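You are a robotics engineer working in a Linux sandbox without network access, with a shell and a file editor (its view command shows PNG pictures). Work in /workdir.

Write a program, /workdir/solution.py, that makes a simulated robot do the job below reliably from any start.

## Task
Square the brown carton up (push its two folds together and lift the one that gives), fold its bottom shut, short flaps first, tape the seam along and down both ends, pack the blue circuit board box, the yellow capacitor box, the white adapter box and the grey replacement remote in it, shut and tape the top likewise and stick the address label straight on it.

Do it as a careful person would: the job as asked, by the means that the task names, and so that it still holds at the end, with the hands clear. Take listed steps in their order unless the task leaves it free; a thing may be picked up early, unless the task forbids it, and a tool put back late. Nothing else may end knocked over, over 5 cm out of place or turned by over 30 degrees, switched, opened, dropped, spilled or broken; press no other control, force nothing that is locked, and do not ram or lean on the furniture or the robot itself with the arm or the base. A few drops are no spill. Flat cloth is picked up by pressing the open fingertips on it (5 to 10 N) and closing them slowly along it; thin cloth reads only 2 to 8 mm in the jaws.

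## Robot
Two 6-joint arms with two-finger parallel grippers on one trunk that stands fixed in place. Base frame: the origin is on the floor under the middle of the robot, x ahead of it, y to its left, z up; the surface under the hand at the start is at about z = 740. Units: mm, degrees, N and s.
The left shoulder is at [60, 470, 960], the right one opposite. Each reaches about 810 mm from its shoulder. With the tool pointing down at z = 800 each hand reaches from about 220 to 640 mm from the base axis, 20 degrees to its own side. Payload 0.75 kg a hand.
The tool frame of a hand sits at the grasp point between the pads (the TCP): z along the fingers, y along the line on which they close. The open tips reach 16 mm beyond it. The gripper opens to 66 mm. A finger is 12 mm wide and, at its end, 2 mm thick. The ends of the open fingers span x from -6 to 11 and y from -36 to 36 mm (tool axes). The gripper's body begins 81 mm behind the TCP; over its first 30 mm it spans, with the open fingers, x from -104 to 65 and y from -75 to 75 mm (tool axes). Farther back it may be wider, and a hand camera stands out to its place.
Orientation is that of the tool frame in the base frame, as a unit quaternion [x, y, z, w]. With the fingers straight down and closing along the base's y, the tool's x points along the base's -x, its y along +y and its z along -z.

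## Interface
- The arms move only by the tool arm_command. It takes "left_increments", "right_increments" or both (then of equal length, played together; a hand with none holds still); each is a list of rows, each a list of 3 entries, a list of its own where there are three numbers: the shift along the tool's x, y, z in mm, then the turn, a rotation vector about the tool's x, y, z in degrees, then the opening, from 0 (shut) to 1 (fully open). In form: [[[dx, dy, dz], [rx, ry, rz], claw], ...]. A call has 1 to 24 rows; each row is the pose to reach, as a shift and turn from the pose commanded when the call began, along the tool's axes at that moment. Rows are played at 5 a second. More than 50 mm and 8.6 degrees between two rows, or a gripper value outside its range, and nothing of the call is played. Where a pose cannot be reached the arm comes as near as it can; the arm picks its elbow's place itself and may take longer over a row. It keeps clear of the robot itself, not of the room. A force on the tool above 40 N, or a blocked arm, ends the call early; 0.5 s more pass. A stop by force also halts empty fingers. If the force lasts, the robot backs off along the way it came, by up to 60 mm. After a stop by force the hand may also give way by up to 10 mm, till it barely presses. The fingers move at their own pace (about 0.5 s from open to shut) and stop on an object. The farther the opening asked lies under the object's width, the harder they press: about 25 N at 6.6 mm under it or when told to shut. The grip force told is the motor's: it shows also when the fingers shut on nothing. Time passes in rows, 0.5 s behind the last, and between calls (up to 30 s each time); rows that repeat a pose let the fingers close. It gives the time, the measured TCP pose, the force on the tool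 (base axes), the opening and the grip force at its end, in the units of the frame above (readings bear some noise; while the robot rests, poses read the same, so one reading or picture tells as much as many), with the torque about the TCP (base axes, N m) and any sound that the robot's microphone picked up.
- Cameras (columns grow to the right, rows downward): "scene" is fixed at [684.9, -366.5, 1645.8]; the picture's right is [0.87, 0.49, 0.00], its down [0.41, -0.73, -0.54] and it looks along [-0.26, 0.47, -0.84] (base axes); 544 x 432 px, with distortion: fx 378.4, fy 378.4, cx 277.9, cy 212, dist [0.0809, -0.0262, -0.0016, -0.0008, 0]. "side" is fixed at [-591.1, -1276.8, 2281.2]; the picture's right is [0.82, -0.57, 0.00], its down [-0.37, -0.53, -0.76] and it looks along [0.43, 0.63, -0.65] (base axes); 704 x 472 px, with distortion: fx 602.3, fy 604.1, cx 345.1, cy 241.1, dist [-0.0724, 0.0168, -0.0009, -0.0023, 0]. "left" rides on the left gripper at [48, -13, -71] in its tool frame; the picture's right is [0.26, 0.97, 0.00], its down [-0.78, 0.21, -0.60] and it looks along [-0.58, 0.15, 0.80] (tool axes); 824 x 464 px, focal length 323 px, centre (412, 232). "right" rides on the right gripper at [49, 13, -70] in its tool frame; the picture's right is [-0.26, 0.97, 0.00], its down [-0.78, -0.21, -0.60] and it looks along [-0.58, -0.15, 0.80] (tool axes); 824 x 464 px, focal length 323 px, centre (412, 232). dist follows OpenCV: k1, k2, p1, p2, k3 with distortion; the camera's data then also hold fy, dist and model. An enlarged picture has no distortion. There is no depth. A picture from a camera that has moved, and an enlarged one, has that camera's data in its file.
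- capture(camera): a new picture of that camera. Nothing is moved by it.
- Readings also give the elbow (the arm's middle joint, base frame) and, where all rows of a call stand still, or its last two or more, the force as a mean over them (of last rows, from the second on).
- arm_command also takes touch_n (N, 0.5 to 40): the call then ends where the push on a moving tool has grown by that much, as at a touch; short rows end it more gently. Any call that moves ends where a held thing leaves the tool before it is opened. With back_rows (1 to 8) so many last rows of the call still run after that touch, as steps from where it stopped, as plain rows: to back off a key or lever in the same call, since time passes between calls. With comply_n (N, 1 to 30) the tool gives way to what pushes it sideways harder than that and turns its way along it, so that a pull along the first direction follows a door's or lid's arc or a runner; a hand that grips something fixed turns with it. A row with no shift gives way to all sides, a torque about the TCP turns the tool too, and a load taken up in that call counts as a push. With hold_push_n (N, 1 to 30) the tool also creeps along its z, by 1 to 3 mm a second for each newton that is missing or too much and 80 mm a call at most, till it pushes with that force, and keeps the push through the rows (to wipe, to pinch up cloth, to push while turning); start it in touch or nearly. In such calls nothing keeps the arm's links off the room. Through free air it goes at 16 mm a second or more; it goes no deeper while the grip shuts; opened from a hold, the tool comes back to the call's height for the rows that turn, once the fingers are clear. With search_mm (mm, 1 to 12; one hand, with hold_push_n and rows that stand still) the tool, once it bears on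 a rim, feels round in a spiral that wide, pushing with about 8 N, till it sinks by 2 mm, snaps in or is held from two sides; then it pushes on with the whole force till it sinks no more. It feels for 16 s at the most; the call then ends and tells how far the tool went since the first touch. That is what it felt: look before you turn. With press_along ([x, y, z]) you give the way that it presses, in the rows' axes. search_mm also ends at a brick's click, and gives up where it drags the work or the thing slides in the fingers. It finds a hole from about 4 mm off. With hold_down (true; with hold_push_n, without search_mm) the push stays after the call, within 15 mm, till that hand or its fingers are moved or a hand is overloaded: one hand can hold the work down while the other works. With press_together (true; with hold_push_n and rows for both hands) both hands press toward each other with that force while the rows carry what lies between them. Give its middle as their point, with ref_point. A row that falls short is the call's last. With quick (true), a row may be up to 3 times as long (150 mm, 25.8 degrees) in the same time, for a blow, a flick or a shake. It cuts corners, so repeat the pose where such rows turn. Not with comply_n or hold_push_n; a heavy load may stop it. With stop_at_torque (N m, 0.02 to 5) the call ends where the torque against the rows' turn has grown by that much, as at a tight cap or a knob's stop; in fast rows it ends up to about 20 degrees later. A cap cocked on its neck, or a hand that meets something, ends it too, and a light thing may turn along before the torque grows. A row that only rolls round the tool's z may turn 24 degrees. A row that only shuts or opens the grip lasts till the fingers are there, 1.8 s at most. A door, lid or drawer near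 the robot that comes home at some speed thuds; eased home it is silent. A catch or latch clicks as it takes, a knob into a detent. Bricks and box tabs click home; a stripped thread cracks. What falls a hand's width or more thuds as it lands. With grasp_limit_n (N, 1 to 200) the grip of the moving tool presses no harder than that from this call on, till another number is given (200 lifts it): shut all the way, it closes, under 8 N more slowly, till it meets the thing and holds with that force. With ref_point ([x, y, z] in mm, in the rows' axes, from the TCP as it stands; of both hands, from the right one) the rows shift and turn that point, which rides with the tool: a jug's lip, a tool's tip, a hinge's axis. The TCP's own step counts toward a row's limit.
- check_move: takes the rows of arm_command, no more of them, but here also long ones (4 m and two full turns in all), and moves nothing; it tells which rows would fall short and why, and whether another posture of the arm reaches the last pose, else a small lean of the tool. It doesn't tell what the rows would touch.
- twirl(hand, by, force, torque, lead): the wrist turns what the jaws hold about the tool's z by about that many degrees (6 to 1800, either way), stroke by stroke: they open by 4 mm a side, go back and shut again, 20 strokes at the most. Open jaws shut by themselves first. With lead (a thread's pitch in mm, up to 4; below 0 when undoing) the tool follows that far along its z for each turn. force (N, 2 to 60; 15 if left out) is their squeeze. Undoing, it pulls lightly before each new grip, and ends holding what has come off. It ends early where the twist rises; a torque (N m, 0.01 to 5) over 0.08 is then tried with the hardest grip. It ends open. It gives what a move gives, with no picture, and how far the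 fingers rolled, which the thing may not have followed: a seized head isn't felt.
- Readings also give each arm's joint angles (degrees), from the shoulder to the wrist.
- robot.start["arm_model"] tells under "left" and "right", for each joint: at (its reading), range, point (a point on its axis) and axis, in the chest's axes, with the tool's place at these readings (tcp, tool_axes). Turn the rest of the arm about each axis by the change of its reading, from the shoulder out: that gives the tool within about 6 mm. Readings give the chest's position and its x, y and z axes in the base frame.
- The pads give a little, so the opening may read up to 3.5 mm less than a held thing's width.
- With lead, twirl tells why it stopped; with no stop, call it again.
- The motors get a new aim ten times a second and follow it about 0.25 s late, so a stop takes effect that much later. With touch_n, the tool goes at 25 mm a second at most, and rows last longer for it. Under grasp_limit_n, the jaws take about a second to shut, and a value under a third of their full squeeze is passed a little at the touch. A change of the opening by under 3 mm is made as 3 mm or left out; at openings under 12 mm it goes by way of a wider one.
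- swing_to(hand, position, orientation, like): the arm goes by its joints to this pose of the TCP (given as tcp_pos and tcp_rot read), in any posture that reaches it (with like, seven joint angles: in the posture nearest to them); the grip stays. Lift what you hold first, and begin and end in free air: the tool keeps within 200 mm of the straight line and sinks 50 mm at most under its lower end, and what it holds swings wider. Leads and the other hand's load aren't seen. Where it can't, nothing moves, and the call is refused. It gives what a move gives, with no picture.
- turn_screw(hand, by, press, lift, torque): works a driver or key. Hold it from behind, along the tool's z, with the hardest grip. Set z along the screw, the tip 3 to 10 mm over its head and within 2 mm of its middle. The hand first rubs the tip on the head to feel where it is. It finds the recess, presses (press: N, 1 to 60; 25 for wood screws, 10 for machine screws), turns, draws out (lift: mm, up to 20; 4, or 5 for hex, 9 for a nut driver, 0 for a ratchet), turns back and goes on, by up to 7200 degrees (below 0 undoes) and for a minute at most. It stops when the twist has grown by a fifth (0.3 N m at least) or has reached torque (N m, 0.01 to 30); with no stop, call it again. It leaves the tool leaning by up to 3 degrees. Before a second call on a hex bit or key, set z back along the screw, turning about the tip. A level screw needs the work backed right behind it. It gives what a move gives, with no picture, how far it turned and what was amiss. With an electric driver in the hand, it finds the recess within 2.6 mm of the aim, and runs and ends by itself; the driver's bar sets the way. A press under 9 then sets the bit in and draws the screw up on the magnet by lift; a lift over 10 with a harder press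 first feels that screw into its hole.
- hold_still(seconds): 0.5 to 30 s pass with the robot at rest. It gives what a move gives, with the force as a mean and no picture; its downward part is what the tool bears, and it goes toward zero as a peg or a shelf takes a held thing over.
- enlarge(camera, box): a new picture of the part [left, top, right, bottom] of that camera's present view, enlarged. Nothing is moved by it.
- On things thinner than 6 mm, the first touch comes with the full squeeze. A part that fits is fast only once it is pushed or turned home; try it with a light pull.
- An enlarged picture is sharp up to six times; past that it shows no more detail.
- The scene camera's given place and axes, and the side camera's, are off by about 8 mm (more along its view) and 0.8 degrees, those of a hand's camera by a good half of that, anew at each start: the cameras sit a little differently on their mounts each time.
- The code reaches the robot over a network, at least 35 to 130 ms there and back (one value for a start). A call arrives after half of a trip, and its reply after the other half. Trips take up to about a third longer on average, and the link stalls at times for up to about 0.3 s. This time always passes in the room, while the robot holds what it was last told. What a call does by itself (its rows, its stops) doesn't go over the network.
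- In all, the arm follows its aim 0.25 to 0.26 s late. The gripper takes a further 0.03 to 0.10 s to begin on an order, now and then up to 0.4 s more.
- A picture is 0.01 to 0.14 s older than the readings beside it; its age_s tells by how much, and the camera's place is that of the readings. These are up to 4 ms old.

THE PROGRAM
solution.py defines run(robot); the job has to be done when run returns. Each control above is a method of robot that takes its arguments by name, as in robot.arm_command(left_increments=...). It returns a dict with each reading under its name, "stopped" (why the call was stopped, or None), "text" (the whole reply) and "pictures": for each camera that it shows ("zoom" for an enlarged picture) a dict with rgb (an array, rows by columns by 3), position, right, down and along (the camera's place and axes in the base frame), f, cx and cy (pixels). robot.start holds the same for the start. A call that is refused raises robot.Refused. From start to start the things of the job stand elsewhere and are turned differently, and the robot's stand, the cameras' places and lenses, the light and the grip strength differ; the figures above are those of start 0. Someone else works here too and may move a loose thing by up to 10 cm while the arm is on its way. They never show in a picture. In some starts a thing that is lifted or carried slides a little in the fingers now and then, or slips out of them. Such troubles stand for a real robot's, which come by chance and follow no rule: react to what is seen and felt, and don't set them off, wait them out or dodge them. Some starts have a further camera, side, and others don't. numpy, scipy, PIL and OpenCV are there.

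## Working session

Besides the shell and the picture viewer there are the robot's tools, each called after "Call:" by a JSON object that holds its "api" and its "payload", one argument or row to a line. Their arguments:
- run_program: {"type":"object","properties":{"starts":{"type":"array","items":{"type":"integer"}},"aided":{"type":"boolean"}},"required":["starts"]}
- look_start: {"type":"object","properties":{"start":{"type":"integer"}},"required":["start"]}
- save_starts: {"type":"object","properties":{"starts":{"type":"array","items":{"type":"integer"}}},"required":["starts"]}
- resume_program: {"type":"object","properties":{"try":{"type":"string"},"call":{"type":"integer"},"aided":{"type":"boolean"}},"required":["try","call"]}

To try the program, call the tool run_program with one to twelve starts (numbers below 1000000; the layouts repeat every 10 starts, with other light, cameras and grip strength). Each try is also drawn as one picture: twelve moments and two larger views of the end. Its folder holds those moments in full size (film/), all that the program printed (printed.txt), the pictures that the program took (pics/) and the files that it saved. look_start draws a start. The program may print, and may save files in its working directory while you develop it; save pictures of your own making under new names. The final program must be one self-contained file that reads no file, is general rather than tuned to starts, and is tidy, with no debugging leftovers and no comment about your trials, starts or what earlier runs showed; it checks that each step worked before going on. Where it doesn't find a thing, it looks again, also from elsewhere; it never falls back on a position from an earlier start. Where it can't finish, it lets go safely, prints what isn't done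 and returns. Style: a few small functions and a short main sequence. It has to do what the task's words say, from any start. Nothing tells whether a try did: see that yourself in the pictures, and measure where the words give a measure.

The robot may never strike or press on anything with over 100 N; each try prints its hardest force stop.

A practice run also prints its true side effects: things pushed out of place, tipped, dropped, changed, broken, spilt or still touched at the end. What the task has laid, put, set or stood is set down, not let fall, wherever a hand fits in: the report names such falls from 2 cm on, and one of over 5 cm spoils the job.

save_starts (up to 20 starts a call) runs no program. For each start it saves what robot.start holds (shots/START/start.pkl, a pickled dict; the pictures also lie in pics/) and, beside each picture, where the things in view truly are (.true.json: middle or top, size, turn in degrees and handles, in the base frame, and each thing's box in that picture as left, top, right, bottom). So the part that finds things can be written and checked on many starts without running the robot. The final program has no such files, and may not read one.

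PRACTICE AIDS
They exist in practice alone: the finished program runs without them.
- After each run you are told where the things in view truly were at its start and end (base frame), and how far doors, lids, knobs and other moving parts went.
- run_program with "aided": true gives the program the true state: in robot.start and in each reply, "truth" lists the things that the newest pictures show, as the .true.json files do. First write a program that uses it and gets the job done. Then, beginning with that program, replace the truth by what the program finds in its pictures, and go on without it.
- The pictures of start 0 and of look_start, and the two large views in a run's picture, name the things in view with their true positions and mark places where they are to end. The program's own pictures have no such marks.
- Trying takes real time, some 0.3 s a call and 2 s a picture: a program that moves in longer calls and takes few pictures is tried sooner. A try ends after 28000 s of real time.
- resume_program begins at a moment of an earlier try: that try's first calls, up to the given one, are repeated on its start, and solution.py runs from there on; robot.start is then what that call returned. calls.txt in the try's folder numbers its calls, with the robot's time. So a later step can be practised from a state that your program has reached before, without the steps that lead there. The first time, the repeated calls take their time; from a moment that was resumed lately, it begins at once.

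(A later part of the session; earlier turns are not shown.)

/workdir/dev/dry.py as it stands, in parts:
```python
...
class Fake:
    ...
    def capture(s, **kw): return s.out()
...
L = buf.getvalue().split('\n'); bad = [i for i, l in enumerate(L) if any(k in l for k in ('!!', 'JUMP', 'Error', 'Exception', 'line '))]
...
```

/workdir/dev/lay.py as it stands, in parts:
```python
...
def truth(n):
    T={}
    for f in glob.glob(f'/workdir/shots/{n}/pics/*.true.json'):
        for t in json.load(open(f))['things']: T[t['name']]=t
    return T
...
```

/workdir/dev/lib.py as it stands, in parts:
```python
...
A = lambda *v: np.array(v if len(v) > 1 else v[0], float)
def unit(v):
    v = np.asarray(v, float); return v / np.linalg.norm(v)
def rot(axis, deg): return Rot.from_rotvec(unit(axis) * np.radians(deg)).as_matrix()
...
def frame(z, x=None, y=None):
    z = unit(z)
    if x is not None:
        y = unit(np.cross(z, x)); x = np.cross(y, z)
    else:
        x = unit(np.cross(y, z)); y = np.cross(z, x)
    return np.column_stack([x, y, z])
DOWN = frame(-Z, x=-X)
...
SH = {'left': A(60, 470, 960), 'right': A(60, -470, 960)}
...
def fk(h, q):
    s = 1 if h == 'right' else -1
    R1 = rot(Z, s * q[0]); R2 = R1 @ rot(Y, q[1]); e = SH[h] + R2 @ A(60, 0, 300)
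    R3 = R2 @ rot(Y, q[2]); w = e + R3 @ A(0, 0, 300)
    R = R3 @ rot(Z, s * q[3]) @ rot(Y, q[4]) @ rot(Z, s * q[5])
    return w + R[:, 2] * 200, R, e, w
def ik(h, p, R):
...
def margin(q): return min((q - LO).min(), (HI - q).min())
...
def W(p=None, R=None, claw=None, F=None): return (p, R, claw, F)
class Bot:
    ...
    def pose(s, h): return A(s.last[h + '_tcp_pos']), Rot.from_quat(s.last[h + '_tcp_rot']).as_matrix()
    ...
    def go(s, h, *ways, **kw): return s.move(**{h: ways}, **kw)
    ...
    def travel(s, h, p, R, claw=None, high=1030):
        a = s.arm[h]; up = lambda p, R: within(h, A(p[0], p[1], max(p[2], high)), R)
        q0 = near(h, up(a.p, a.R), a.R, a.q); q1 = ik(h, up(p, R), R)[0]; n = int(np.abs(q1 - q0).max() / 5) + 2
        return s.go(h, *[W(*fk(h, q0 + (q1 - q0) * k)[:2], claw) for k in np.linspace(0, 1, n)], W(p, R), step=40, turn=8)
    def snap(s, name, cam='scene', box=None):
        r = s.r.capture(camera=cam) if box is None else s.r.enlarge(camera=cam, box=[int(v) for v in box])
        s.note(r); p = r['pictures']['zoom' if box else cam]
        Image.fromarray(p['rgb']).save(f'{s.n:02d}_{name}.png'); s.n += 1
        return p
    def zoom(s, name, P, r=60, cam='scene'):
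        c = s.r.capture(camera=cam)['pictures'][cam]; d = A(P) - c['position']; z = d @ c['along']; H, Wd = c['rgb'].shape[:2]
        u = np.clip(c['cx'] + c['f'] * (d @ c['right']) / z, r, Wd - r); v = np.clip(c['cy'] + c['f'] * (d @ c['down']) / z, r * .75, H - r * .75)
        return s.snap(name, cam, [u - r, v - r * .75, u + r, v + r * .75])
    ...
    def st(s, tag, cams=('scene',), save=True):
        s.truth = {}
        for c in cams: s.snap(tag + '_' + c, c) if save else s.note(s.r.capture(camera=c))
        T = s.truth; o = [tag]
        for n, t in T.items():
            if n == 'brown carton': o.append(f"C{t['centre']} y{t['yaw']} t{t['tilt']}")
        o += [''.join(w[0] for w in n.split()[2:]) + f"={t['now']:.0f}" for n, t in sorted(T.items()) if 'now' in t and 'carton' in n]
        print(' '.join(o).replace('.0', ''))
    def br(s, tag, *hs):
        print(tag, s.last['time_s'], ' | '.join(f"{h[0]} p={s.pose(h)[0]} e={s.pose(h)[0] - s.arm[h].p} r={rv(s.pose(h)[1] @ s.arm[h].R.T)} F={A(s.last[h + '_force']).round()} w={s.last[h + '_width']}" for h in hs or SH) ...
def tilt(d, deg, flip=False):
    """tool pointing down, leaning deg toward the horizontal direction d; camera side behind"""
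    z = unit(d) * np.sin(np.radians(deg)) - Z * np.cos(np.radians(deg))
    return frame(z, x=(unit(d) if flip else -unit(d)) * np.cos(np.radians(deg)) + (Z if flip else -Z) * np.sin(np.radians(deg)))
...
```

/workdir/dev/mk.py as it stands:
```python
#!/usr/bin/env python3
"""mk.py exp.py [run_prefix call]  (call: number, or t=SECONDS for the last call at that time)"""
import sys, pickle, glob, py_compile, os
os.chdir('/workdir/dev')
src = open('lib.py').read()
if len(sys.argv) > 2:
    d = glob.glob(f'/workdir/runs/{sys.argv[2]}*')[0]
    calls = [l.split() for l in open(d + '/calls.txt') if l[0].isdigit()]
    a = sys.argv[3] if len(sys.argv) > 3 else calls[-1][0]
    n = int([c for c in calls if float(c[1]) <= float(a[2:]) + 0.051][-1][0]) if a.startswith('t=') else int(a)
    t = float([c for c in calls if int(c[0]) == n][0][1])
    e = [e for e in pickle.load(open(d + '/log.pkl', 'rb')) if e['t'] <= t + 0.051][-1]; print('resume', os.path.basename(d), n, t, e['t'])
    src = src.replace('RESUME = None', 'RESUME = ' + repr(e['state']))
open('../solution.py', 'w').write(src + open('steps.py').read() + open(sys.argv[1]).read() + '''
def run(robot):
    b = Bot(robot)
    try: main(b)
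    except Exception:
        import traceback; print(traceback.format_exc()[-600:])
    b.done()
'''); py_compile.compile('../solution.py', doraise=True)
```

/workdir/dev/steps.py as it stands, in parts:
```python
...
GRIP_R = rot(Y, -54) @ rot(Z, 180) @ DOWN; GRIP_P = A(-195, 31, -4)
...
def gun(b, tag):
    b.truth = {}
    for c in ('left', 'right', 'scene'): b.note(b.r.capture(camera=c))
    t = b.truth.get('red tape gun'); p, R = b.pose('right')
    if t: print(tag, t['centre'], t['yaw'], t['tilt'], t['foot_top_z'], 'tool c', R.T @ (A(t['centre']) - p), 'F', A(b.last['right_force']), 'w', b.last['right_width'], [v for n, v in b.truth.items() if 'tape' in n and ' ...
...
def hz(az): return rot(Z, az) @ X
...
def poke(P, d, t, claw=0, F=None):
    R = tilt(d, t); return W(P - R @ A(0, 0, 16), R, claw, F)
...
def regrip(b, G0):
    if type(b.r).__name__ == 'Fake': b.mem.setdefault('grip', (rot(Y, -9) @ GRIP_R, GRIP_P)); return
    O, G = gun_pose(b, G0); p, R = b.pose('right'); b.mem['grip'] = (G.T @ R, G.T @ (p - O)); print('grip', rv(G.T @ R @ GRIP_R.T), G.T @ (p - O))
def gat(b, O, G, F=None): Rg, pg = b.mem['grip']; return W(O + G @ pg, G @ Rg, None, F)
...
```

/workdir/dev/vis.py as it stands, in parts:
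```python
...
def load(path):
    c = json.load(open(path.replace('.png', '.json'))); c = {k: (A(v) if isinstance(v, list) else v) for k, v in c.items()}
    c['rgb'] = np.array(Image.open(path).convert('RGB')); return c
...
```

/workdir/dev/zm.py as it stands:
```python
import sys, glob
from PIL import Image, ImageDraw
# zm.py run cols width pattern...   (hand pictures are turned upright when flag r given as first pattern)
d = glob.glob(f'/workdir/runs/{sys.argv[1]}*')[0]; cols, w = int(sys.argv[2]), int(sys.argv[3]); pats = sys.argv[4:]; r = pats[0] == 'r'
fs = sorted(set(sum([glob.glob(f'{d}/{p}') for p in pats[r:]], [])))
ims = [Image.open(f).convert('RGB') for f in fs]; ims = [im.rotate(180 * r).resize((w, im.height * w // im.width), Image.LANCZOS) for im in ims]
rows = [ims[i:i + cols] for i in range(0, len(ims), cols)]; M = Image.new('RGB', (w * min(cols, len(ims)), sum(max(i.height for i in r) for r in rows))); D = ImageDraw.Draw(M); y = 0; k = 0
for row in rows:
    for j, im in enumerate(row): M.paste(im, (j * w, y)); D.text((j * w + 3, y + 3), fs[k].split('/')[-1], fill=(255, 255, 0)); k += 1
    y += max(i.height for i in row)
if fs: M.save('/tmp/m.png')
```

```bash
cd /workdir; python3 dev/zm.py 051 3 520 '0*.png'
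```

```text
(no output)
```

View /tmp/m.png

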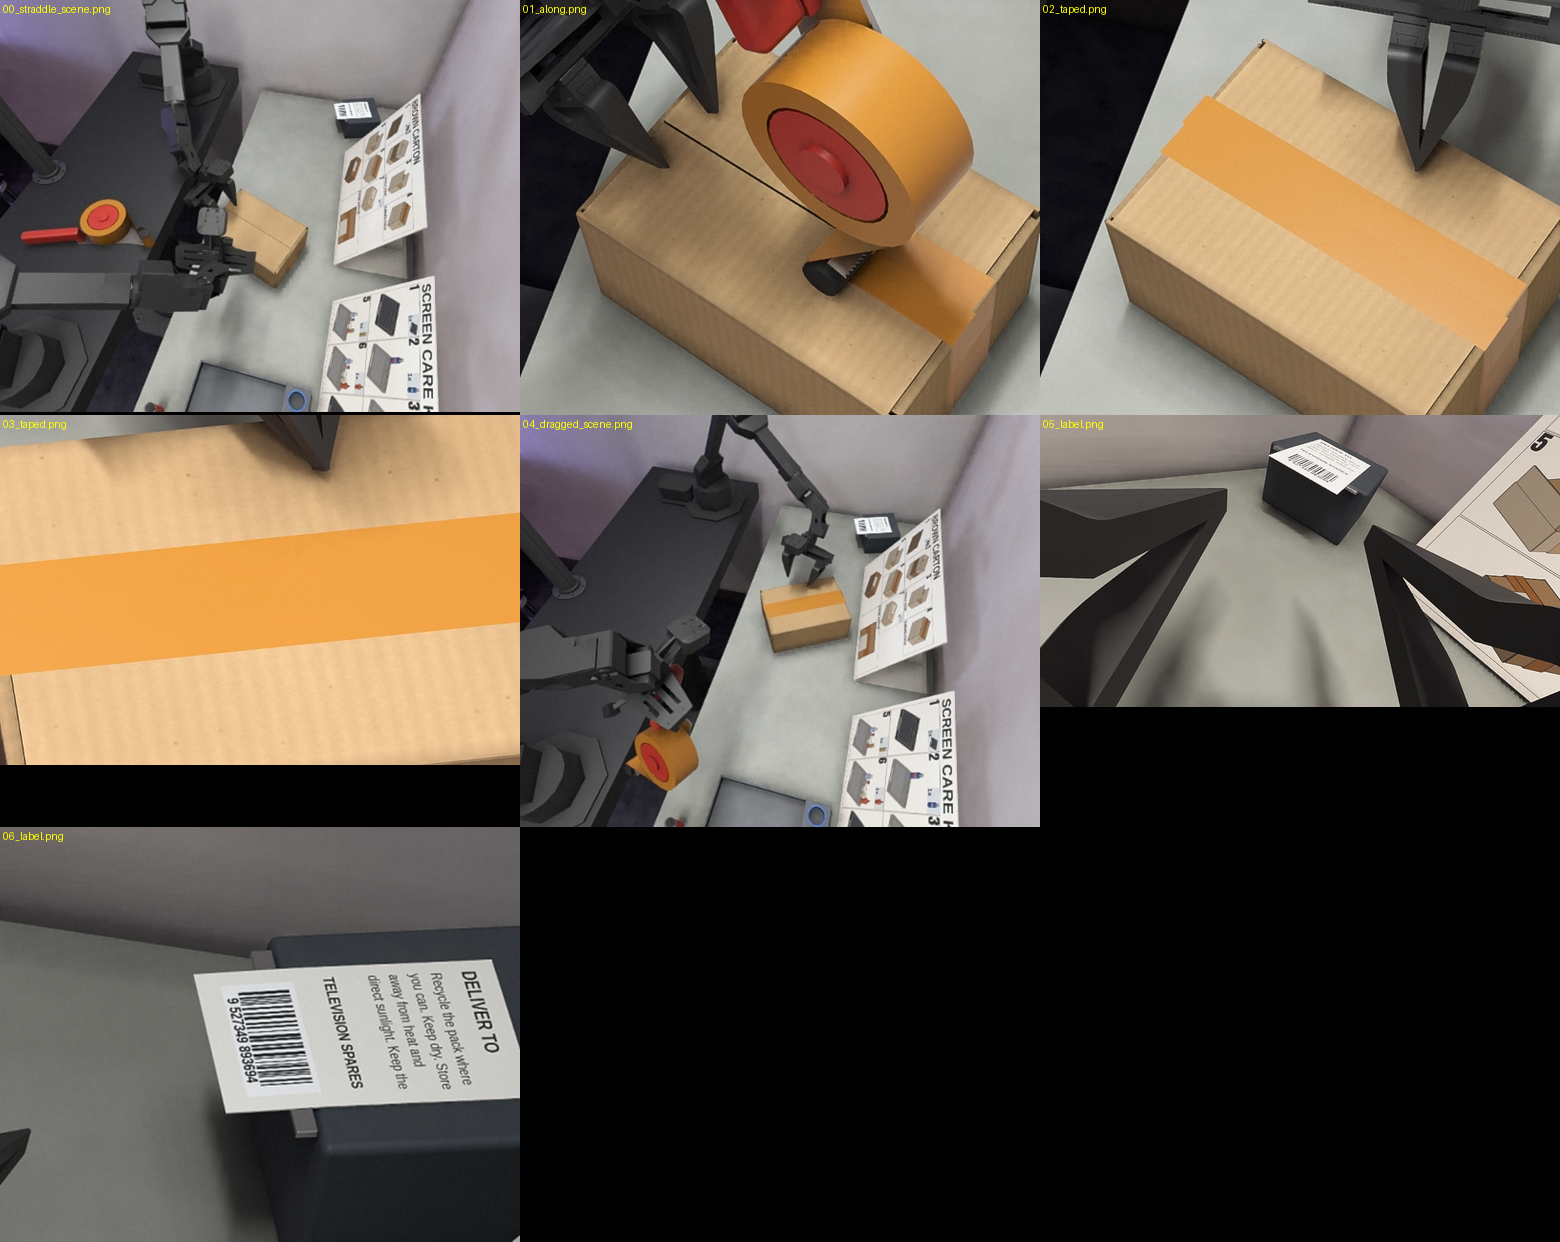

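```bash
cd /workdir/dev
cat > e12.py <<'EOF'
def main(b):
    c, u = A(466, 100, 0), hz(28); n = np.cross(u, Z); top = 848
    p, R = b.pose('right'); print('drift', p - b.R.p)
    G = rot(Z, 0); O = A(466, -152, 769) - G @ A(-141.5, 50.5, 0); p1 = b.R.p; p2 = O + G @ GRIP_P + Z * 130
    b.go('right', *[W(p2 + (p1 - p2) * k + Z * 30 * np.sin(k * np.pi), rot(Z, -115 * k) @ rot(Y, 54 * min(1, 2 * k)) @ GRIP_R) for k in np.linspace(1, 0, 11)[1:]])
    regrip(b, G); b.go('right', gat(b, O + Z * 40, G)); b.R.load = Z * 0; b.go('right', gat(b, O - Z * 5, G, -Z * 3), step=6); gun(b, 'down')
    b.go('right', W(claw=0.8)); b.go('right', W(b.R.p + Z * 100), step=20); gun(b, 'home'); b.travel('right', A(330, -330, 1000), DOWN)
    d = hz(17); E = A(614, 496, 815) - d * 57
    def hand(P, d, pitch, claw=None, F=None):
        z = d * np.cos(np.radians(pitch)) - Z * np.sin(np.radians(pitch)); return W(P - z * 16, frame(z, x=np.cross(d, Z) * SG), claw, F)
    def show(tag):
        b.st(tag, ('scene', 'left'), False); print(b.truth.get('address label')); b.zoom(tag, b.L.p + b.L.R[:, 2] * 50, 45); b.snap(tag, 'left')
    b.travel('left', *hand(E - d * 50 + Z * 25, d, 35)[:2], 0.6, high=950); b.go('left', hand(E + d * 14, d, 35), step=8); show('at')
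    b.go('left', W(claw=0)); show('shut'); b.br('shut', 'left')
    b.go('left', hand(E - d * 20 + Z * 10, d, 30), step=5); show('pull')
    b.go('left', hand(E - d * 100 + Z * 60, d, 30), step=10); show('off'); b.go('left', hand(E - d * 120 + Z * 100, d, 10)); show('level')
SG = 1
EOF
./mk.py e12.py 051 && ./dry.py; sed -i 's/^SG = 1/SG = -1/' e12.py; ./mk.py e12.py 051 && ./dry.py
```

```text
resume 051_start3 676 1169.7 1169.2

dry done 15 calls 27.8 s
resume 051_start3 676 1169.7 1169.2

dry done 14 calls 27.0 s
```

```bash
cd /workdir/dev; python3 -c "
exec(open('lib.py').read())
for SG in (1,-1):
  for az,P in ((17,A(560,480,815)),(-10,A(560,480,815)),(-25,A(380,130,850)),(28,A(420,80,850)),(-60,A(420,130,850))):
    d=rot(Z,az)@X
    for pitch in (35,20):
      z = d * np.cos(np.radians(pitch)) - Z * np.sin(np.radians(pitch)); R=frame(z, x=np.cross(d, Z) * SG); print(SG,az,pitch,ik('left',P,R)[0])
"
```

```text
1 17 35 [   6.3   29.4  121.5 -139.4   29.9 -112.7]
1 17 20 [   8.    36.1  124.8 -150.2   53.  -100. ]
1 -10 35 [ -6.5  29.  122.6 150.9  28.5 -73.5]
1 -10 20 [ -7.7  35.8 126.  159.   52.8 -83.1]
1 -25 35 [  57.6   20.7  127.4 -122.6   31.6 -122.9]
1 -25 20 [  60.1   27.6  131.2 -137.6   53.4 -105. ]
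1 28 35 [  65.2   46.6   75.2  -58.    74.8 -151.6]
1 28 20 [  67.9   52.3   73.9  -70.4   82.9 -143.9]
1 -60 35 [ 35.5  23.  122.7 130.7  26.7 -58.6]
1 -60 20 [ 33.7  29.1 127.  146.6  49.2 -76.3]
-1 17 35 [   6.3   29.4  121.5 -139.4   29.9   67.3]
-1 17 20 [   8.    36.1  124.8 -150.2   53.    80. ]
-1 -10 35 [ -6.5  29.  122.6 150.9  28.5 106.5]
-1 -10 20 [ -7.7  35.8 126.  159.   52.8  96.9]
-1 -25 35 [  57.6   20.7  127.4 -122.6   31.6   57.1]
-1 -25 20 [  60.1   27.6  131.2 -137.6   53.4   75. ]
-1 28 35 [ 65.2  46.6  75.2 -58.   74.8  28.4]
-1 28 20 [ 67.9  52.3  73.9 -70.4  82.9  36.1]
-1 -60 35 [ 35.5  23.  122.7 130.7  26.7 121.4]
-1 -60 20 [ 33.7  29.1 127.  146.6  49.2 103.7]
```

Call:
{"api": "resume_program", "payload": {
  "try": "051_start3",
  "call": 676,
  "aided": true
}}

```text
start 3: the program ran to its end; ended at 1211 s after 48 calls; force stops 0; side effects: so label is still touched; picture: runs/052_start3/film.png
truly, at the start (base frame, mm): brown carton middle [421.0, 206.0, 742.0], turned -83.0 degrees; blue circuit board box middle [353.0, 543.0, 753.0], turned 30.0 degrees; brown carton inside top [376.0, 201.0, 818.0], turned -83.0 degrees; yellow capacitor box middle [340.0, 414.0, 755.0], turned -103.0 degrees; white adapter box middle [496.0, 416.0, 757.0], turned -49.0 degrees; grey replacement remote middle [451.0, -303.0, 749.0], turned -15.0 degrees; address label middle [614.0, 496.0, 815.0], turned -73.0 degrees; brown carton back bottom flap middle [350.0, 47.0, 751.0], turned to 0.0 degrees (shut 90.0, open 0.0); brown carton back wall middle [438.0, 58.0, 751.0], turned to 178.0 degrees (shut 90.0, open 0.0); brown carton right wall middle [442.0, 23.0, 744.0], turned to 2.0 degrees (shut 90.0, open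 0.0); brown carton front bottom flap middle [332.0, 196.0, 742.0], turned to 0.0 degrees (shut 90.0, open 0.0); brown carton left bottom flap middle [332.0, 231.0, 748.0], turned to 0.0 degrees (shut 90.0, open 0.0); red tape gun middle [466.0, -152.0, 769.0], turned 0.0 degrees; brown carton back top flap middle [526.0, 68.0, 751.0], turned to 0.0 degrees (shut 90.0, open 0.0); brown carton left wall middle [417.0, 241.0, 748.0], turned to 2.0 degrees (shut 90.0, open 0.0); brown carton front top flap middle [509.0, 217.0, 742.0], turned to 0.0 degrees (shut 90.0, open 0.0)
truly, at the end (base frame, mm): brown carton middle [502.0, 31.0, 792.0], turned -153.0 degrees; address label middle [487.0, 457.0, 891.0], turned -71.0 degrees; label feeder middle [639.0, 504.0, 777.0], turned -73.0 degrees; red screen brush middle [318.0, -478.0, 785.0], turned -90.0 degrees; brown carton back wall middle [429.0, 166.0, 792.0], turned to 91.0 degrees (shut 90.0, open 0.0); brown carton back top flap middle [446.0, 133.0, 843.0], turned to 90.3 degrees (shut 90.0, open 0.0); green polish jar middle [322.0, -538.0, 769.0], turned -90.0 degrees; red tape gun middle [462.0, -163.0, 769.0], turned -2.0 degrees; brown carton left top flap middle [531.0, 132.0, 839.0], turned to 90.0 degrees (shut 90.0, open 0.0); screen care caddy middle [502.0, -465.0, 755.0], turned -90.0 degrees; brown carton right top flap middle [400.0, 65.0, 839.0], turned to 90.0 degrees (shut 90.0, open 0.0); brown carton front top flap middle [484.0, 65.0, 843.0], turned to 90.1 degrees (shut 90.0, open 0.0); carton leaflet middle [724.0, 163.0, 873.0], turned -87.0 degrees; brown carton right wall middle [366.0, 47.0, 792.0], turned to 89.0 degrees (shut 90.0, open 0.0)
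truly, parts that move: brown carton back bottom flap turns from 90 (shut) to 0 (open) degrees: 0 at the start, 0 to 0 on the way, 0 at the end; brown carton back wall turns from 90 (shut) to 0 (open) degrees: 178 at the start, 91 to 178 on the way, 91 at the end; brown carton right wall turns from 90 (shut) to 0 (open) degrees: 2 at the start, 2 to 89 on the way, 89 at the end; brown carton front bottom flap turns from 90 (shut) to 0 (open) degrees: 0 at the start, 0 to 0 on the way, 0 at the end; brown carton left bottom flap turns from 90 (shut) to 0 (open) degrees: 0 at the start, 0 to 0 on the way, 0 at the end; brown carton back top flap turns from 90 (shut) to 0 (open) degrees: 0 at the start, 0 to 90.4 on the way, 90.3 at the end; brown carton left wall turns from 90 (shut) to 0 (open) degrees: 2 at the start, 2 to 89 on the way, 89 at the end; brown carton front top flap turns from 90 (shut) to 0 (open) degrees: 0 at the start, 0 to 90.2 on the way, 90.1 at the end
drift [-0.3 -0.8  9.8]
grip [-3.7 -8.6  3.2] [-202.    42.3    1.7]
down [462.0, -163.0, 770.0] -2.0 1 [739.0, 801.0] tool c [26.1  3.9 54.2] F [-3.4 -5.7  5.4] w 21.6 []
home [462.0, -163.0, 769.0] -2.0 0 [740.0, 798.0] tool c [-64.1   0.4 100.9] F [ 2.5  8.4 -4.6] w 52.8 []
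at C[502, 31, 792] y-153 t90 btf=90 bw=91 ftf=90 ltf=90 rtf=90 rw=89
{'name': 'address label', 'centre': [614.0, 496.0, 815.0], 'size': [76.0, 114.0, 0.0], 'yaw': -73.0, 'tilt': 0, 'foot_top_z': [814.0, 816.0]}
shut C[502, 31, 792] y-153 t90 btf=90 bw=91 ftf=90 ltf=90 rtf=90 rw=89
{'name': 'address label', 'centre': [615.0, 497.0, 819.0], 'size': [76.0, 114.0, 0.0], 'yaw': -72.0, 'tilt': 2, 'foot_top_z': [815.0, 823.0]}
shut 1202.0 l p=[562.5 478.2 828.1] e=[ 2.2 -1.4  3.9] r=[ 0.8 -0.3 -0.4] F=[-17.  -2.  12.] w=4.8
pull C[502, 31, 792] y-153 t90 btf=90 bw=91 ftf=90 ltf=90 rtf=90 rw=89
{'name': 'address label', 'centre': [581.0, 489.0, 822.0], 'size': [76.0, 114.0, 0.0], 'yaw': -71.0, 'tilt': 25, 'foot_top_z': [805.0, 838.0]}
off C[502, 31, 792] y-153 t90 btf=90 bw=91 ftf=90 ltf=90 rtf=90 rw=89
{'name': 'address label', 'centre': [497.0, 461.0, 837.0], 'size': [76.0, 114.0, 0.0], 'yaw': -71.0, 'tilt': 45, 'foot_top_z': [798.0, 876.0]}
level C[502, 31, 792] y-153 t90 btf=90 bw=91 ftf=90 ltf=90 rtf=90 rw=89
{'name': 'address label', 'centre': [487.0, 457.0, 891.0], 'size': [76.0, 114.0, 0.0], 'yaw': -71.0, 'tilt': 27, 'foot_top_z': [868.0, 915.0]}
```

```bash
cd /workdir; python3 dev/zm.py 052 4 400 '0[0-3]*.png' '0[4-9]*.png'
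```

```text
(no output)
```

View /tmp/m.png

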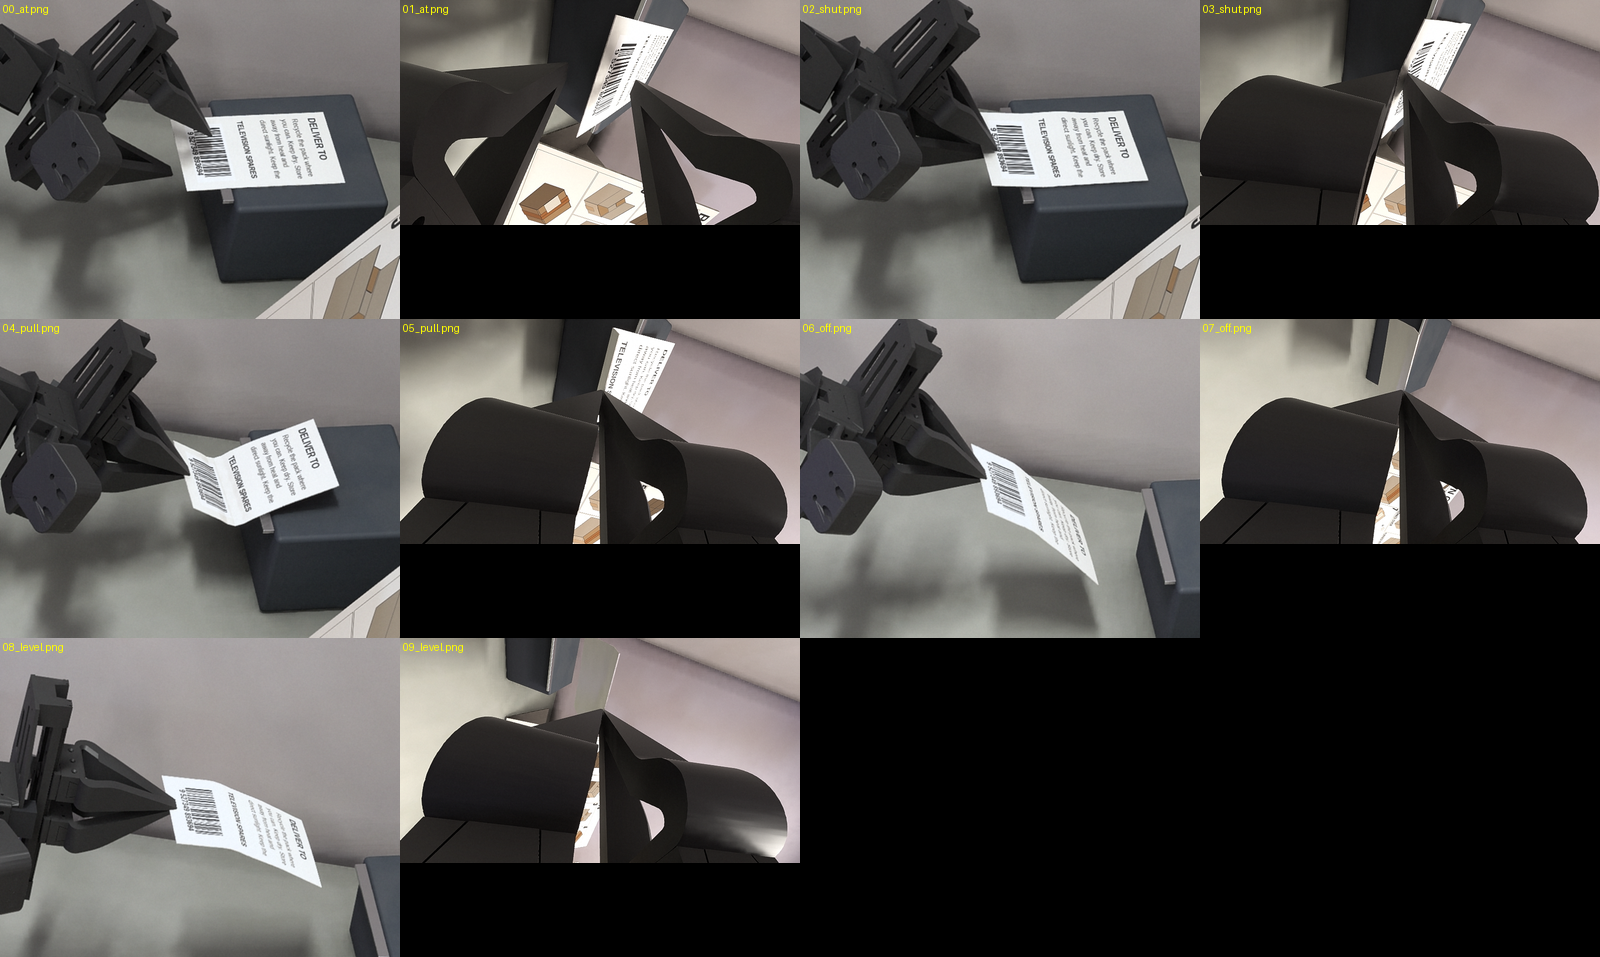

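```bash
cd /workdir/dev; cat >> steps.py <<'EOF'
def lhand(P, d, pitch, claw=None, F=None):
    z = d * np.cos(np.radians(pitch)) - Z * np.sin(np.radians(pitch)); return W(P - z * 16, frame(z, x=np.cross(Z, d)), claw, F)
EOF
cat > e13.py <<'EOF'
def main(b):
    c, u = A(466, 99, 0), hz(27.5); n = np.cross(u, Z); top = 848
    b.zoom('leaflet', A(724, 163, 873), 75)
    def show(tag, pic=True):
        b.st(tag, ('scene', 'left'), False); t = b.truth.get('address label')
        if t: e = A(t['centre']) - c; print('  label', A(e @ u, e @ n, e[2]), t['yaw'], t['tilt'], t['foot_top_z'])
        if pic: b.zoom(tag, c + Z * 860, 55)
    E = c - u * 52 - n * 25 + Z * top
    b.go('left', lhand(b.L.p + Z * 90, hz(17), 15), lhand(E + Z * 120, u, 15)); show('over')
    for z, p in ((50, 15), (30, 20), (15, 25), (5, 30)): b.go('left', lhand(E + Z * z, u, p), step=5); show(f'z{z}')
    Q = c + u * 30 - n * 25 + Z * (top + 2); d = hz(70)
    b.travel('right', *poke(Q + Z * 40, d, 45)[:3], high=950); b.go('right', poke(Q, d, 45, 0, -Z * 8), step=5); show('pressed')
    b.go('left', W(claw=0.2)); b.go('left', W(b.L.p - u * 30 + Z * 3), step=4); show('out'); b.go('left', W(b.L.p - u * 40 + Z * 80))
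    b.go('right', poke(Q - u * 80, d, 45, 0, -Z * 8), step=5); b.go('right', W(b.R.p + Z * 40)); b.travel('right', A(330, -330, 1000), DOWN); show('done')
EOF
./mk.py e13.py 052 && ./dry.py
```

```text
resume 052_start3 724 1210.8 1210.3
  !! call 6 right to [477.  126.8 916.5] reach 597 j5min 40 margin 10 q [ 52.  60.  31.  18.  46. -26.]
  !! call 7 right to [473.4 122.2 848.9] reach 596 j5min 40 margin 7 q [ 52.  63.  37.  20.  40. -29.]
  !! call 11 right to [403.9  86.9 873.9] reach 587 j5min 22 margin 11 q [ 55.  42.  74.  29.  22. -38.]
dry done 13 calls 22.4 s
```

```bash
cd /workdir/dev; sed -i 's/Q = c + u \* 30 - n \* 25/Q = c - u * 0 - n * 25/; s/d = hz(70)/d = hz(85)/; s/, d, 45/, d, 55/g; s/Q - u \* 80/Q - u * 50/' e13.py; ./mk.py e13.py 052 && ./dry.py
```

```text
resume 052_start3 724 1210.8 1210.3

dry done 13 calls 22.2 s
```

Call:
{"api": "resume_program", "payload": {
  "try": "052_start3",
  "call": 724,
  "aided": true
}}

```text
start 3: the program ran to its end; ended at 1246 s after 47 calls; force stops 0; side effects: none; picture: runs/053_start3/film.png
truly, at the start (base frame, mm): brown carton middle [421.0, 206.0, 742.0], turned -83.0 degrees; blue circuit board box middle [353.0, 543.0, 753.0], turned 30.0 degrees; brown carton inside top [376.0, 201.0, 818.0], turned -83.0 degrees; yellow capacitor box middle [340.0, 414.0, 755.0], turned -103.0 degrees; white adapter box middle [496.0, 416.0, 757.0], turned -49.0 degrees; grey replacement remote middle [451.0, -303.0, 749.0], turned -15.0 degrees; address label middle [614.0, 496.0, 815.0], turned -73.0 degrees; brown carton back bottom flap middle [350.0, 47.0, 751.0], turned to 0.0 degrees (shut 90.0, open 0.0); brown carton back wall middle [438.0, 58.0, 751.0], turned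 to 178.0 degrees (shut 90.0, open 0.0); brown carton right wall middle [442.0, 23.0, 744.0], turned to 2.0 degrees (shut 90.0, open 0.0); brown carton front bottom flap middle [332.0, 196.0, 742.0], turned to 0.0 degrees (shut 90.0, open 0.0); brown carton left bottom flap middle [332.0, 231.0, 748.0], turned to 0.0 degrees (shut 90.0, open 0.0); red tape gun middle [466.0, -152.0, 769.0], turned 0.0 degrees; brown carton back top flap middle [526.0, 68.0, 751.0], turned to 0.0 degrees (shut 90.0, open 0.0); brown carton left wall middle [417.0, 241.0, 748.0], turned to 2.0 degrees (shut 90.0, open 0.0); brown carton front top flap middle [509.0, 217.0, 742.0], turned to 0.0 degrees (shut 90.0, open 0.0)
truly, at the end (base frame, mm): brown carton middle [502.0, 31.0, 792.0], turned -152.0 degrees; address label middle [448.0, 116.0, 845.0], turned -61.0 degrees; brown carton right top flap middle [399.0, 64.0, 839.0], turned to 89.8 degrees (shut 90.0, open 0.0); brown carton right wall middle [366.0, 46.0, 792.0], turned to 89.0 degrees (shut 90.0, open 0.0); brown carton back top flap middle [446.0, 132.0, 843.0], turned to 90.1 degrees (shut 90.0, open 0.0); brown carton front top flap middle [484.0, 65.0, 843.0], turned to 90.1 degrees (shut 90.0, open 0.0); brown carton back wall middle [428.0, 166.0, 792.0], turned to 91.0 degrees (shut 90.0, open 0.0); brown carton left top flap middle [530.0, 132.0, 839.0], turned to 89.8 degrees (shut 90.0, open 0.0); red screen brush middle [318.0, -478.0, 785.0], turned -90.0 degrees; brown carton left wall middle [564.0, 150.0, 792.0], turned to 89.0 degrees (shut 90.0, open 0.0); red tape gun middle [462.0, -163.0, 769.0], turned -2.0 degrees; green polish jar middle [322.0, -538.0, 769.0], turned -90.0 degrees; screen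 care caddy middle [502.0, -465.0, 755.0], turned -90.0 degrees; carton leaflet middle [724.0, 163.0, 873.0], turned -87.0 degrees
truly, parts that move: brown carton back bottom flap turns from 90 (shut) to 0 (open) degrees: 0 at the start, 0 to 0 on the way, 0 at the end; brown carton back wall turns from 90 (shut) to 0 (open) degrees: 178 at the start, 91 to 178 on the way, 91 at the end; brown carton right wall turns from 90 (shut) to 0 (open) degrees: 2 at the start, 2 to 89 on the way, 89 at the end; brown carton front bottom flap turns from 90 (shut) to 0 (open) degrees: 0 at the start, 0 to 0 on the way, 0 at the end; brown carton left bottom flap turns from 90 (shut) to 0 (open) degrees: 0 at the start, 0 to 0 on the way, 0 at the end; brown carton back top flap turns from 90 (shut) to 0 (open) degrees: 0 at the start, 0 to 90.3 on the way, 90.1 at the end; brown carton left wall turns from 90 (shut) to 0 (open) degrees: 2 at the start, 2 to 89 on the way, 89 at the end; brown carton front top flap turns from 90 (shut) to 0 (open) degrees: 0 at the start, 0 to 90.1 on the way, 90.1 at the end
over C[502, 31, 792] y-153 t90 btf=90 bw=91 ftf=90 ltf=90 lw=89 rtf=90 rw=89
  label [ -9.9 -26.5 939. ] -62.0 33 [910.0, 967.0]
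z50 C[502, 31, 792] y-153 t90 btf=90 bw=91 ftf=90 ltf=90 lw=89 rtf=90 rw=89
  label [ -9.4 -25.2 870. ] -61.0 29 [845.0, 896.0]
z30 C[502, 31, 792] y-153 t90 btf=90 bw=91 ftf=90 ltf=90 lw=89 rtf=90 rw=89
  label [ -5.9 -23.4 861. ] -61.0 17 [845.0, 878.0]
z15 C[502, 31, 792] y-153 t90 btf=90 bw=91 ftf=90 ltf=90 lw=89 rtf=90 rw=89
  label [ -5.4 -24.2 854. ] -61.0 2 [845.0, 863.0]
z5 C[502, 31, 792] y-152 t90 btf=90 bw=91 ftf=90 ltf=90 lw=89 rtf=90 rw=89
  label [ -5.9 -23.4 851. ] -61.0 2 [845.0, 858.0]
pressed C[503, 31, 792] y-152 t90 btf=90 bw=91 ftf=90 ltf=90 lw=89 rtf=90 rw=89
  label [ -5.9 -23.4 851. ] -61.0 1 [845.0, 858.0]
out C[502, 31, 792] y-152 t90 btf=90 bw=91 ftf=90 ltf=90 lw=89 rtf=90 rw=89
  label [ -8.1 -23.4 845. ] -61.0 0 [845.0, 845.0]
done C[502, 31, 792] y-152 t90 btf=90 bw=91 ftf=90 ltf=90 lw=89 rtf=90 rw=89
  label [ -8.1 -23.4 845. ] -61.0 0 [845.0, 845.0]
```

```bash
cd /workdir; python3 - <<'EOF'
from PIL import Image
import glob
d='runs/053_start3/'
a=Image.open(d+'00_leaflet.png').rotate(90,expand=True); print(a.size)
fs=sorted(glob.glob(d+'0[2-9]*.png'))
M=Image.new('RGB',(1500,900)); M.paste(a.resize((a.width*900//a.height,900)),(0,0))
for i,f in enumerate([fs[k] for k in (0,2,3,4,5,6)]): M.paste(Image.open(f).resize((400,300)),(700+400*(i%2),300*(i//2)))
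M.save('/tmp/m.png')
EOF
```

```text
(435, 544)
```

View /tmp/m.png

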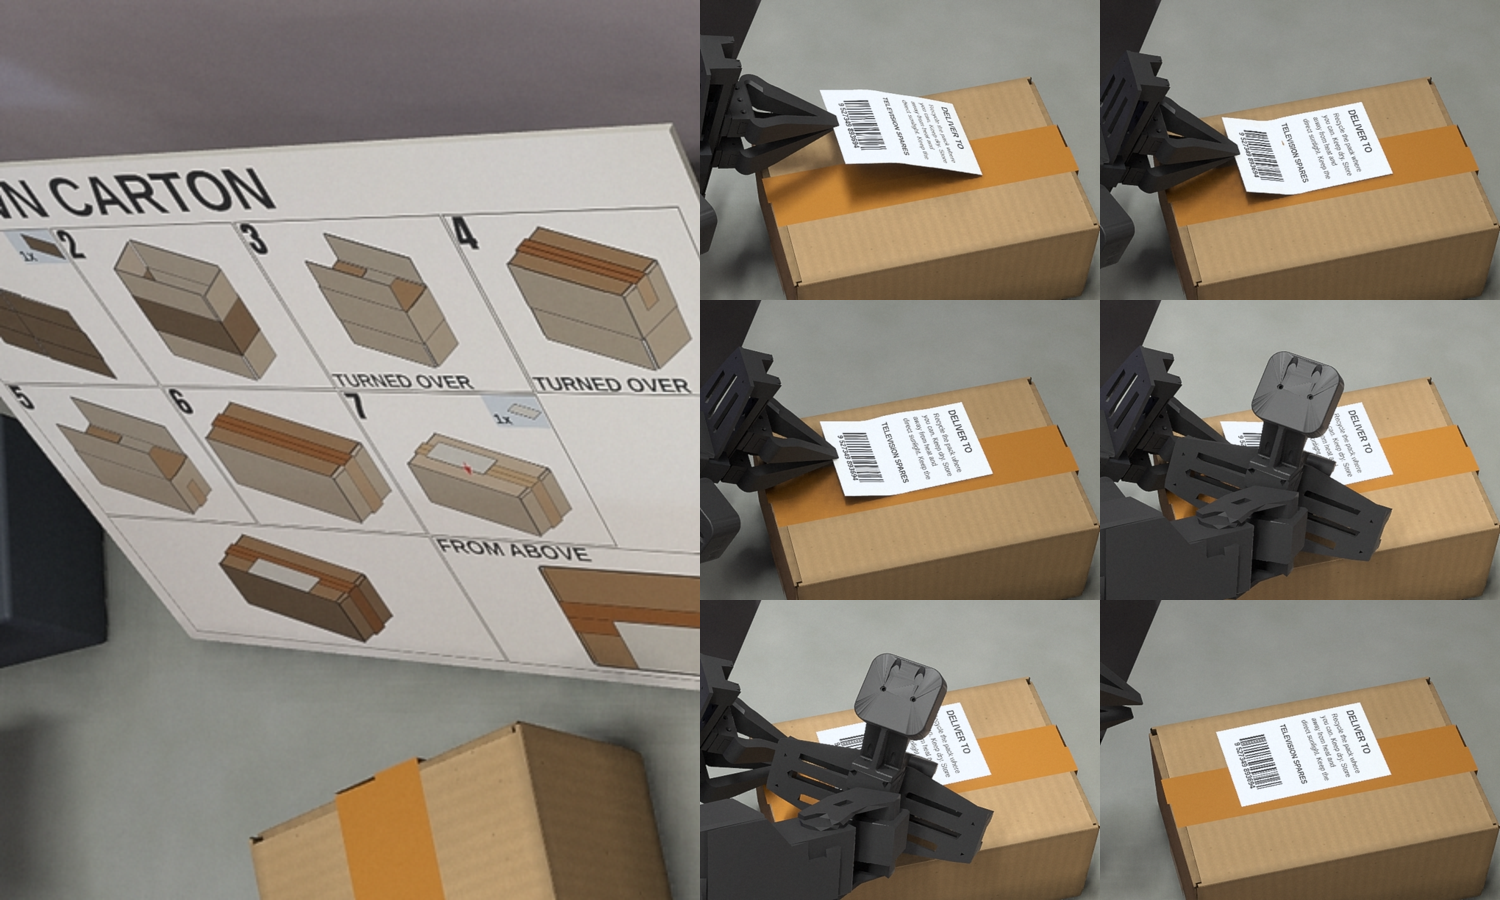

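```bash
cd /workdir/dev
cat > c1.py <<'EOF'
def poses(h, N, rng):
    out = []; sg = 1 if h == 'left' else -1
    while len(out) < N:
        p = A(rng.uniform(280, 520), sg * rng.uniform(-20, 430), rng.uniform(900, 1060))
        z = tilt(hz(rng.uniform(-180, 180)), rng.uniform(0, 85))[:, 2]; R = frame(z, x=hz(rng.uniform(-180, 180)) + Z * rng.uniform(-1, 1))
        qs = ik(h, p, R)
        if not qs: continue
        q = qs[0]; w = fk(h, q)[3]
        if margin(q) < 12 or q[4] < 20 or abs(q[3]) > 140 or np.linalg.norm(w - SH[h]) > 570 or np.linalg.norm((w - SH[h])[:2]) < 230 or w[0] < 200 or w[0] > 540: continue
        if min((p + R @ A(x, y, -97))[2] for x in (-104, 65) for y in (-75, 75)) < 880: continue
        cam = p + R @ A(48, -13 * sg, -71); look = R @ unit(A(-0.35, 0.09 * sg, 0.93))
        if max(look @ unit(T - cam) for T in (A(720, 160, 873), A(720, -330, 873), A(600, 100, 800))) < np.cos(np.radians(25)): continue
        out.append((q, p, R))
    res = [out.pop(0)]
    while out: res.append(out.pop(int(np.argmin([np.abs(o[0] - res[-1][0]).max() for o in out]))))
    return res
def main(b):
    rng = np.random.default_rng(1); D = []
    b.travel('right', A(300, -400, 1050), DOWN, 1); b.travel('left', A(300, 450, 1050), DOWN, 1)
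    for x in (240, 330, 420):
        for y in (100, 170, 240, 310, 375): D.append(('scene', b.r.enlarge(camera='scene', box=[x - 68, y - 54, x + 68, y + 54])['pictures']['zoom'], None))
    for h in ('left', 'right'):
        for q, p, R in poses(h, 36, rng):
            q0 = b.arm[h].q; n = int(np.abs(q - q0).max() / 5) + 2
            b.go(h, *[W(fk(h, q0 + (q - q0) * k)[0] + Z * 40 * np.sin(np.pi * k), fk(h, q0 + (q - q0) * k)[1]) for k in np.linspace(0, 1, n)[1:]], W(), W(), step=40, turn=8)
            r = b.r.capture(camera=h); D.append((h, r['pictures'][h], {k: v for k, v in r.items() if k not in ('pictures', 'text')}))
        b.travel(h, A(300, 450 if h == 'left' else -400, 1050), DOWN, 1)
    pickle.dump(D, open('cal.pkl', 'wb'))
EOF
./mk.py c1.py && ./dry.py; python3 -c "
import pickle; s=pickle.load(open('/workdir/shots/3/start.pkl','rb')); print(s.keys()); print(s['arm_model']); print({k:(v if k!='rgb' else v.shape) for k,v in s['pictures']['left'].items()}); import cv2; print(cv2.__version__); import os; print(os.cpu_count())"
```

```text
dry done 90 calls 172.4 s
dict_keys(['stopped', 'text', 'time_s', 'left_tcp_pos', 'left_tcp_rot', 'left_force', 'left_ft_torque', 'left_width', 'left_gripper_force', 'left_joint angles', 'left_elbow', 'right_tcp_pos', 'right_tcp_rot', 'right_force', 'right_ft_torque', 'right_width', 'right_gripper_force', 'right_joint angles', 'right_elbow', 'chest position', 'chest axes', 'pictures', 'arm_model'])
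{'left': {'at': [14.88, -14.75, 0.0, 103.13, -0.04, 92.19, 14.76], 'range': [[-175.0, 175.0], [-104.0, 70.0], [0.0, 0.0], [2.0, 178.0], [-175.0, 175.0], [-105.0, 126.0], [-175.0, 175.0]], 'point': [[60.0, 470.0, -48.0], [60.0, 470.0, 0.0], [60.0, 470.0, 0.0], [41.8, 474.8, 305.3], [235.1, 423.5, 310.9], [331.7, 397.8, 313.8], [330.7, 398.1, 209.0]], 'axis': [[0.0, 0.0, -1.0], [0.2569, 0.9664, 0.0], [0.0, 0.0, 0.0], [0.2569, 0.9664, 0.0], [-0.9661, 0.2568, -0.0283], [0.2569, 0.9664, 0.0008], [0.0094, -0.0033, 1.0]], 'slides': [False, False, False, False, False, False, False], 'tcp': [329.9, 398.4, 114.0], 'tool_axes': [[-1.0, 0.0013, 0.0086], [0.0013, 1.0, 0.0033], [-0.0086, 0.0033, -1.0]]}, 'right': {'at': [64.08, 36.85, 0.0, 56.23, 0.06, 87.78, 63.92], 'range': [[-175.0, 175.0], [-104.0, 70.0], [0.0, 0.0], [2.0, 178.0], [-175.0, 175.0], [-105.0, 126.0], [-175.0, 175.0]], 'point': [[60.0, -470.0, -48.0], [60.0, -470.0, 0.0], [60.0, -470.0, 0.0], [159.5, -265.3, 204.3], [246.8, -85.7, 193.6], [290.4, 4.1, 188.2], [289.6, 2.7, 83.5]], 'axis': [[0.0, 0.0, 1.0], [-0.8994, 0.4371, 0.0], [0.0, 0.0, 0.0], [-0.8994, 0.4371, 0.0], [0.4364, 0.8981, -0.0538], [-0.8994, 0.4371, 0.001], [-0.0075, -0.0131, -0.9999]], 'slides': [False, False, False, False, False, False, False], 'tcp': [289.0, 1.5, -11.5], 'tool_axes': [[-1.0, -0.0019, 0.0067], [-0.002, 0.9999, -0.0131], [-0.0067, -0.0131, -0.9999]]}}
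{'position': array([ 281.9,  385.2, 1144.8]), 'right': array([-0.2556,  0.9668,  0.006 ]), 'down': array([0.7819, 0.2031, 0.5894]), 'along': array([ 0.5686,  0.1553, -0.8078]), 'f': 322.9, 'cx': 412.0, 'cy': 232.0, 'age_s': 0.028, 'rgb': (464, 824, 3)}
4.12.0
2
```

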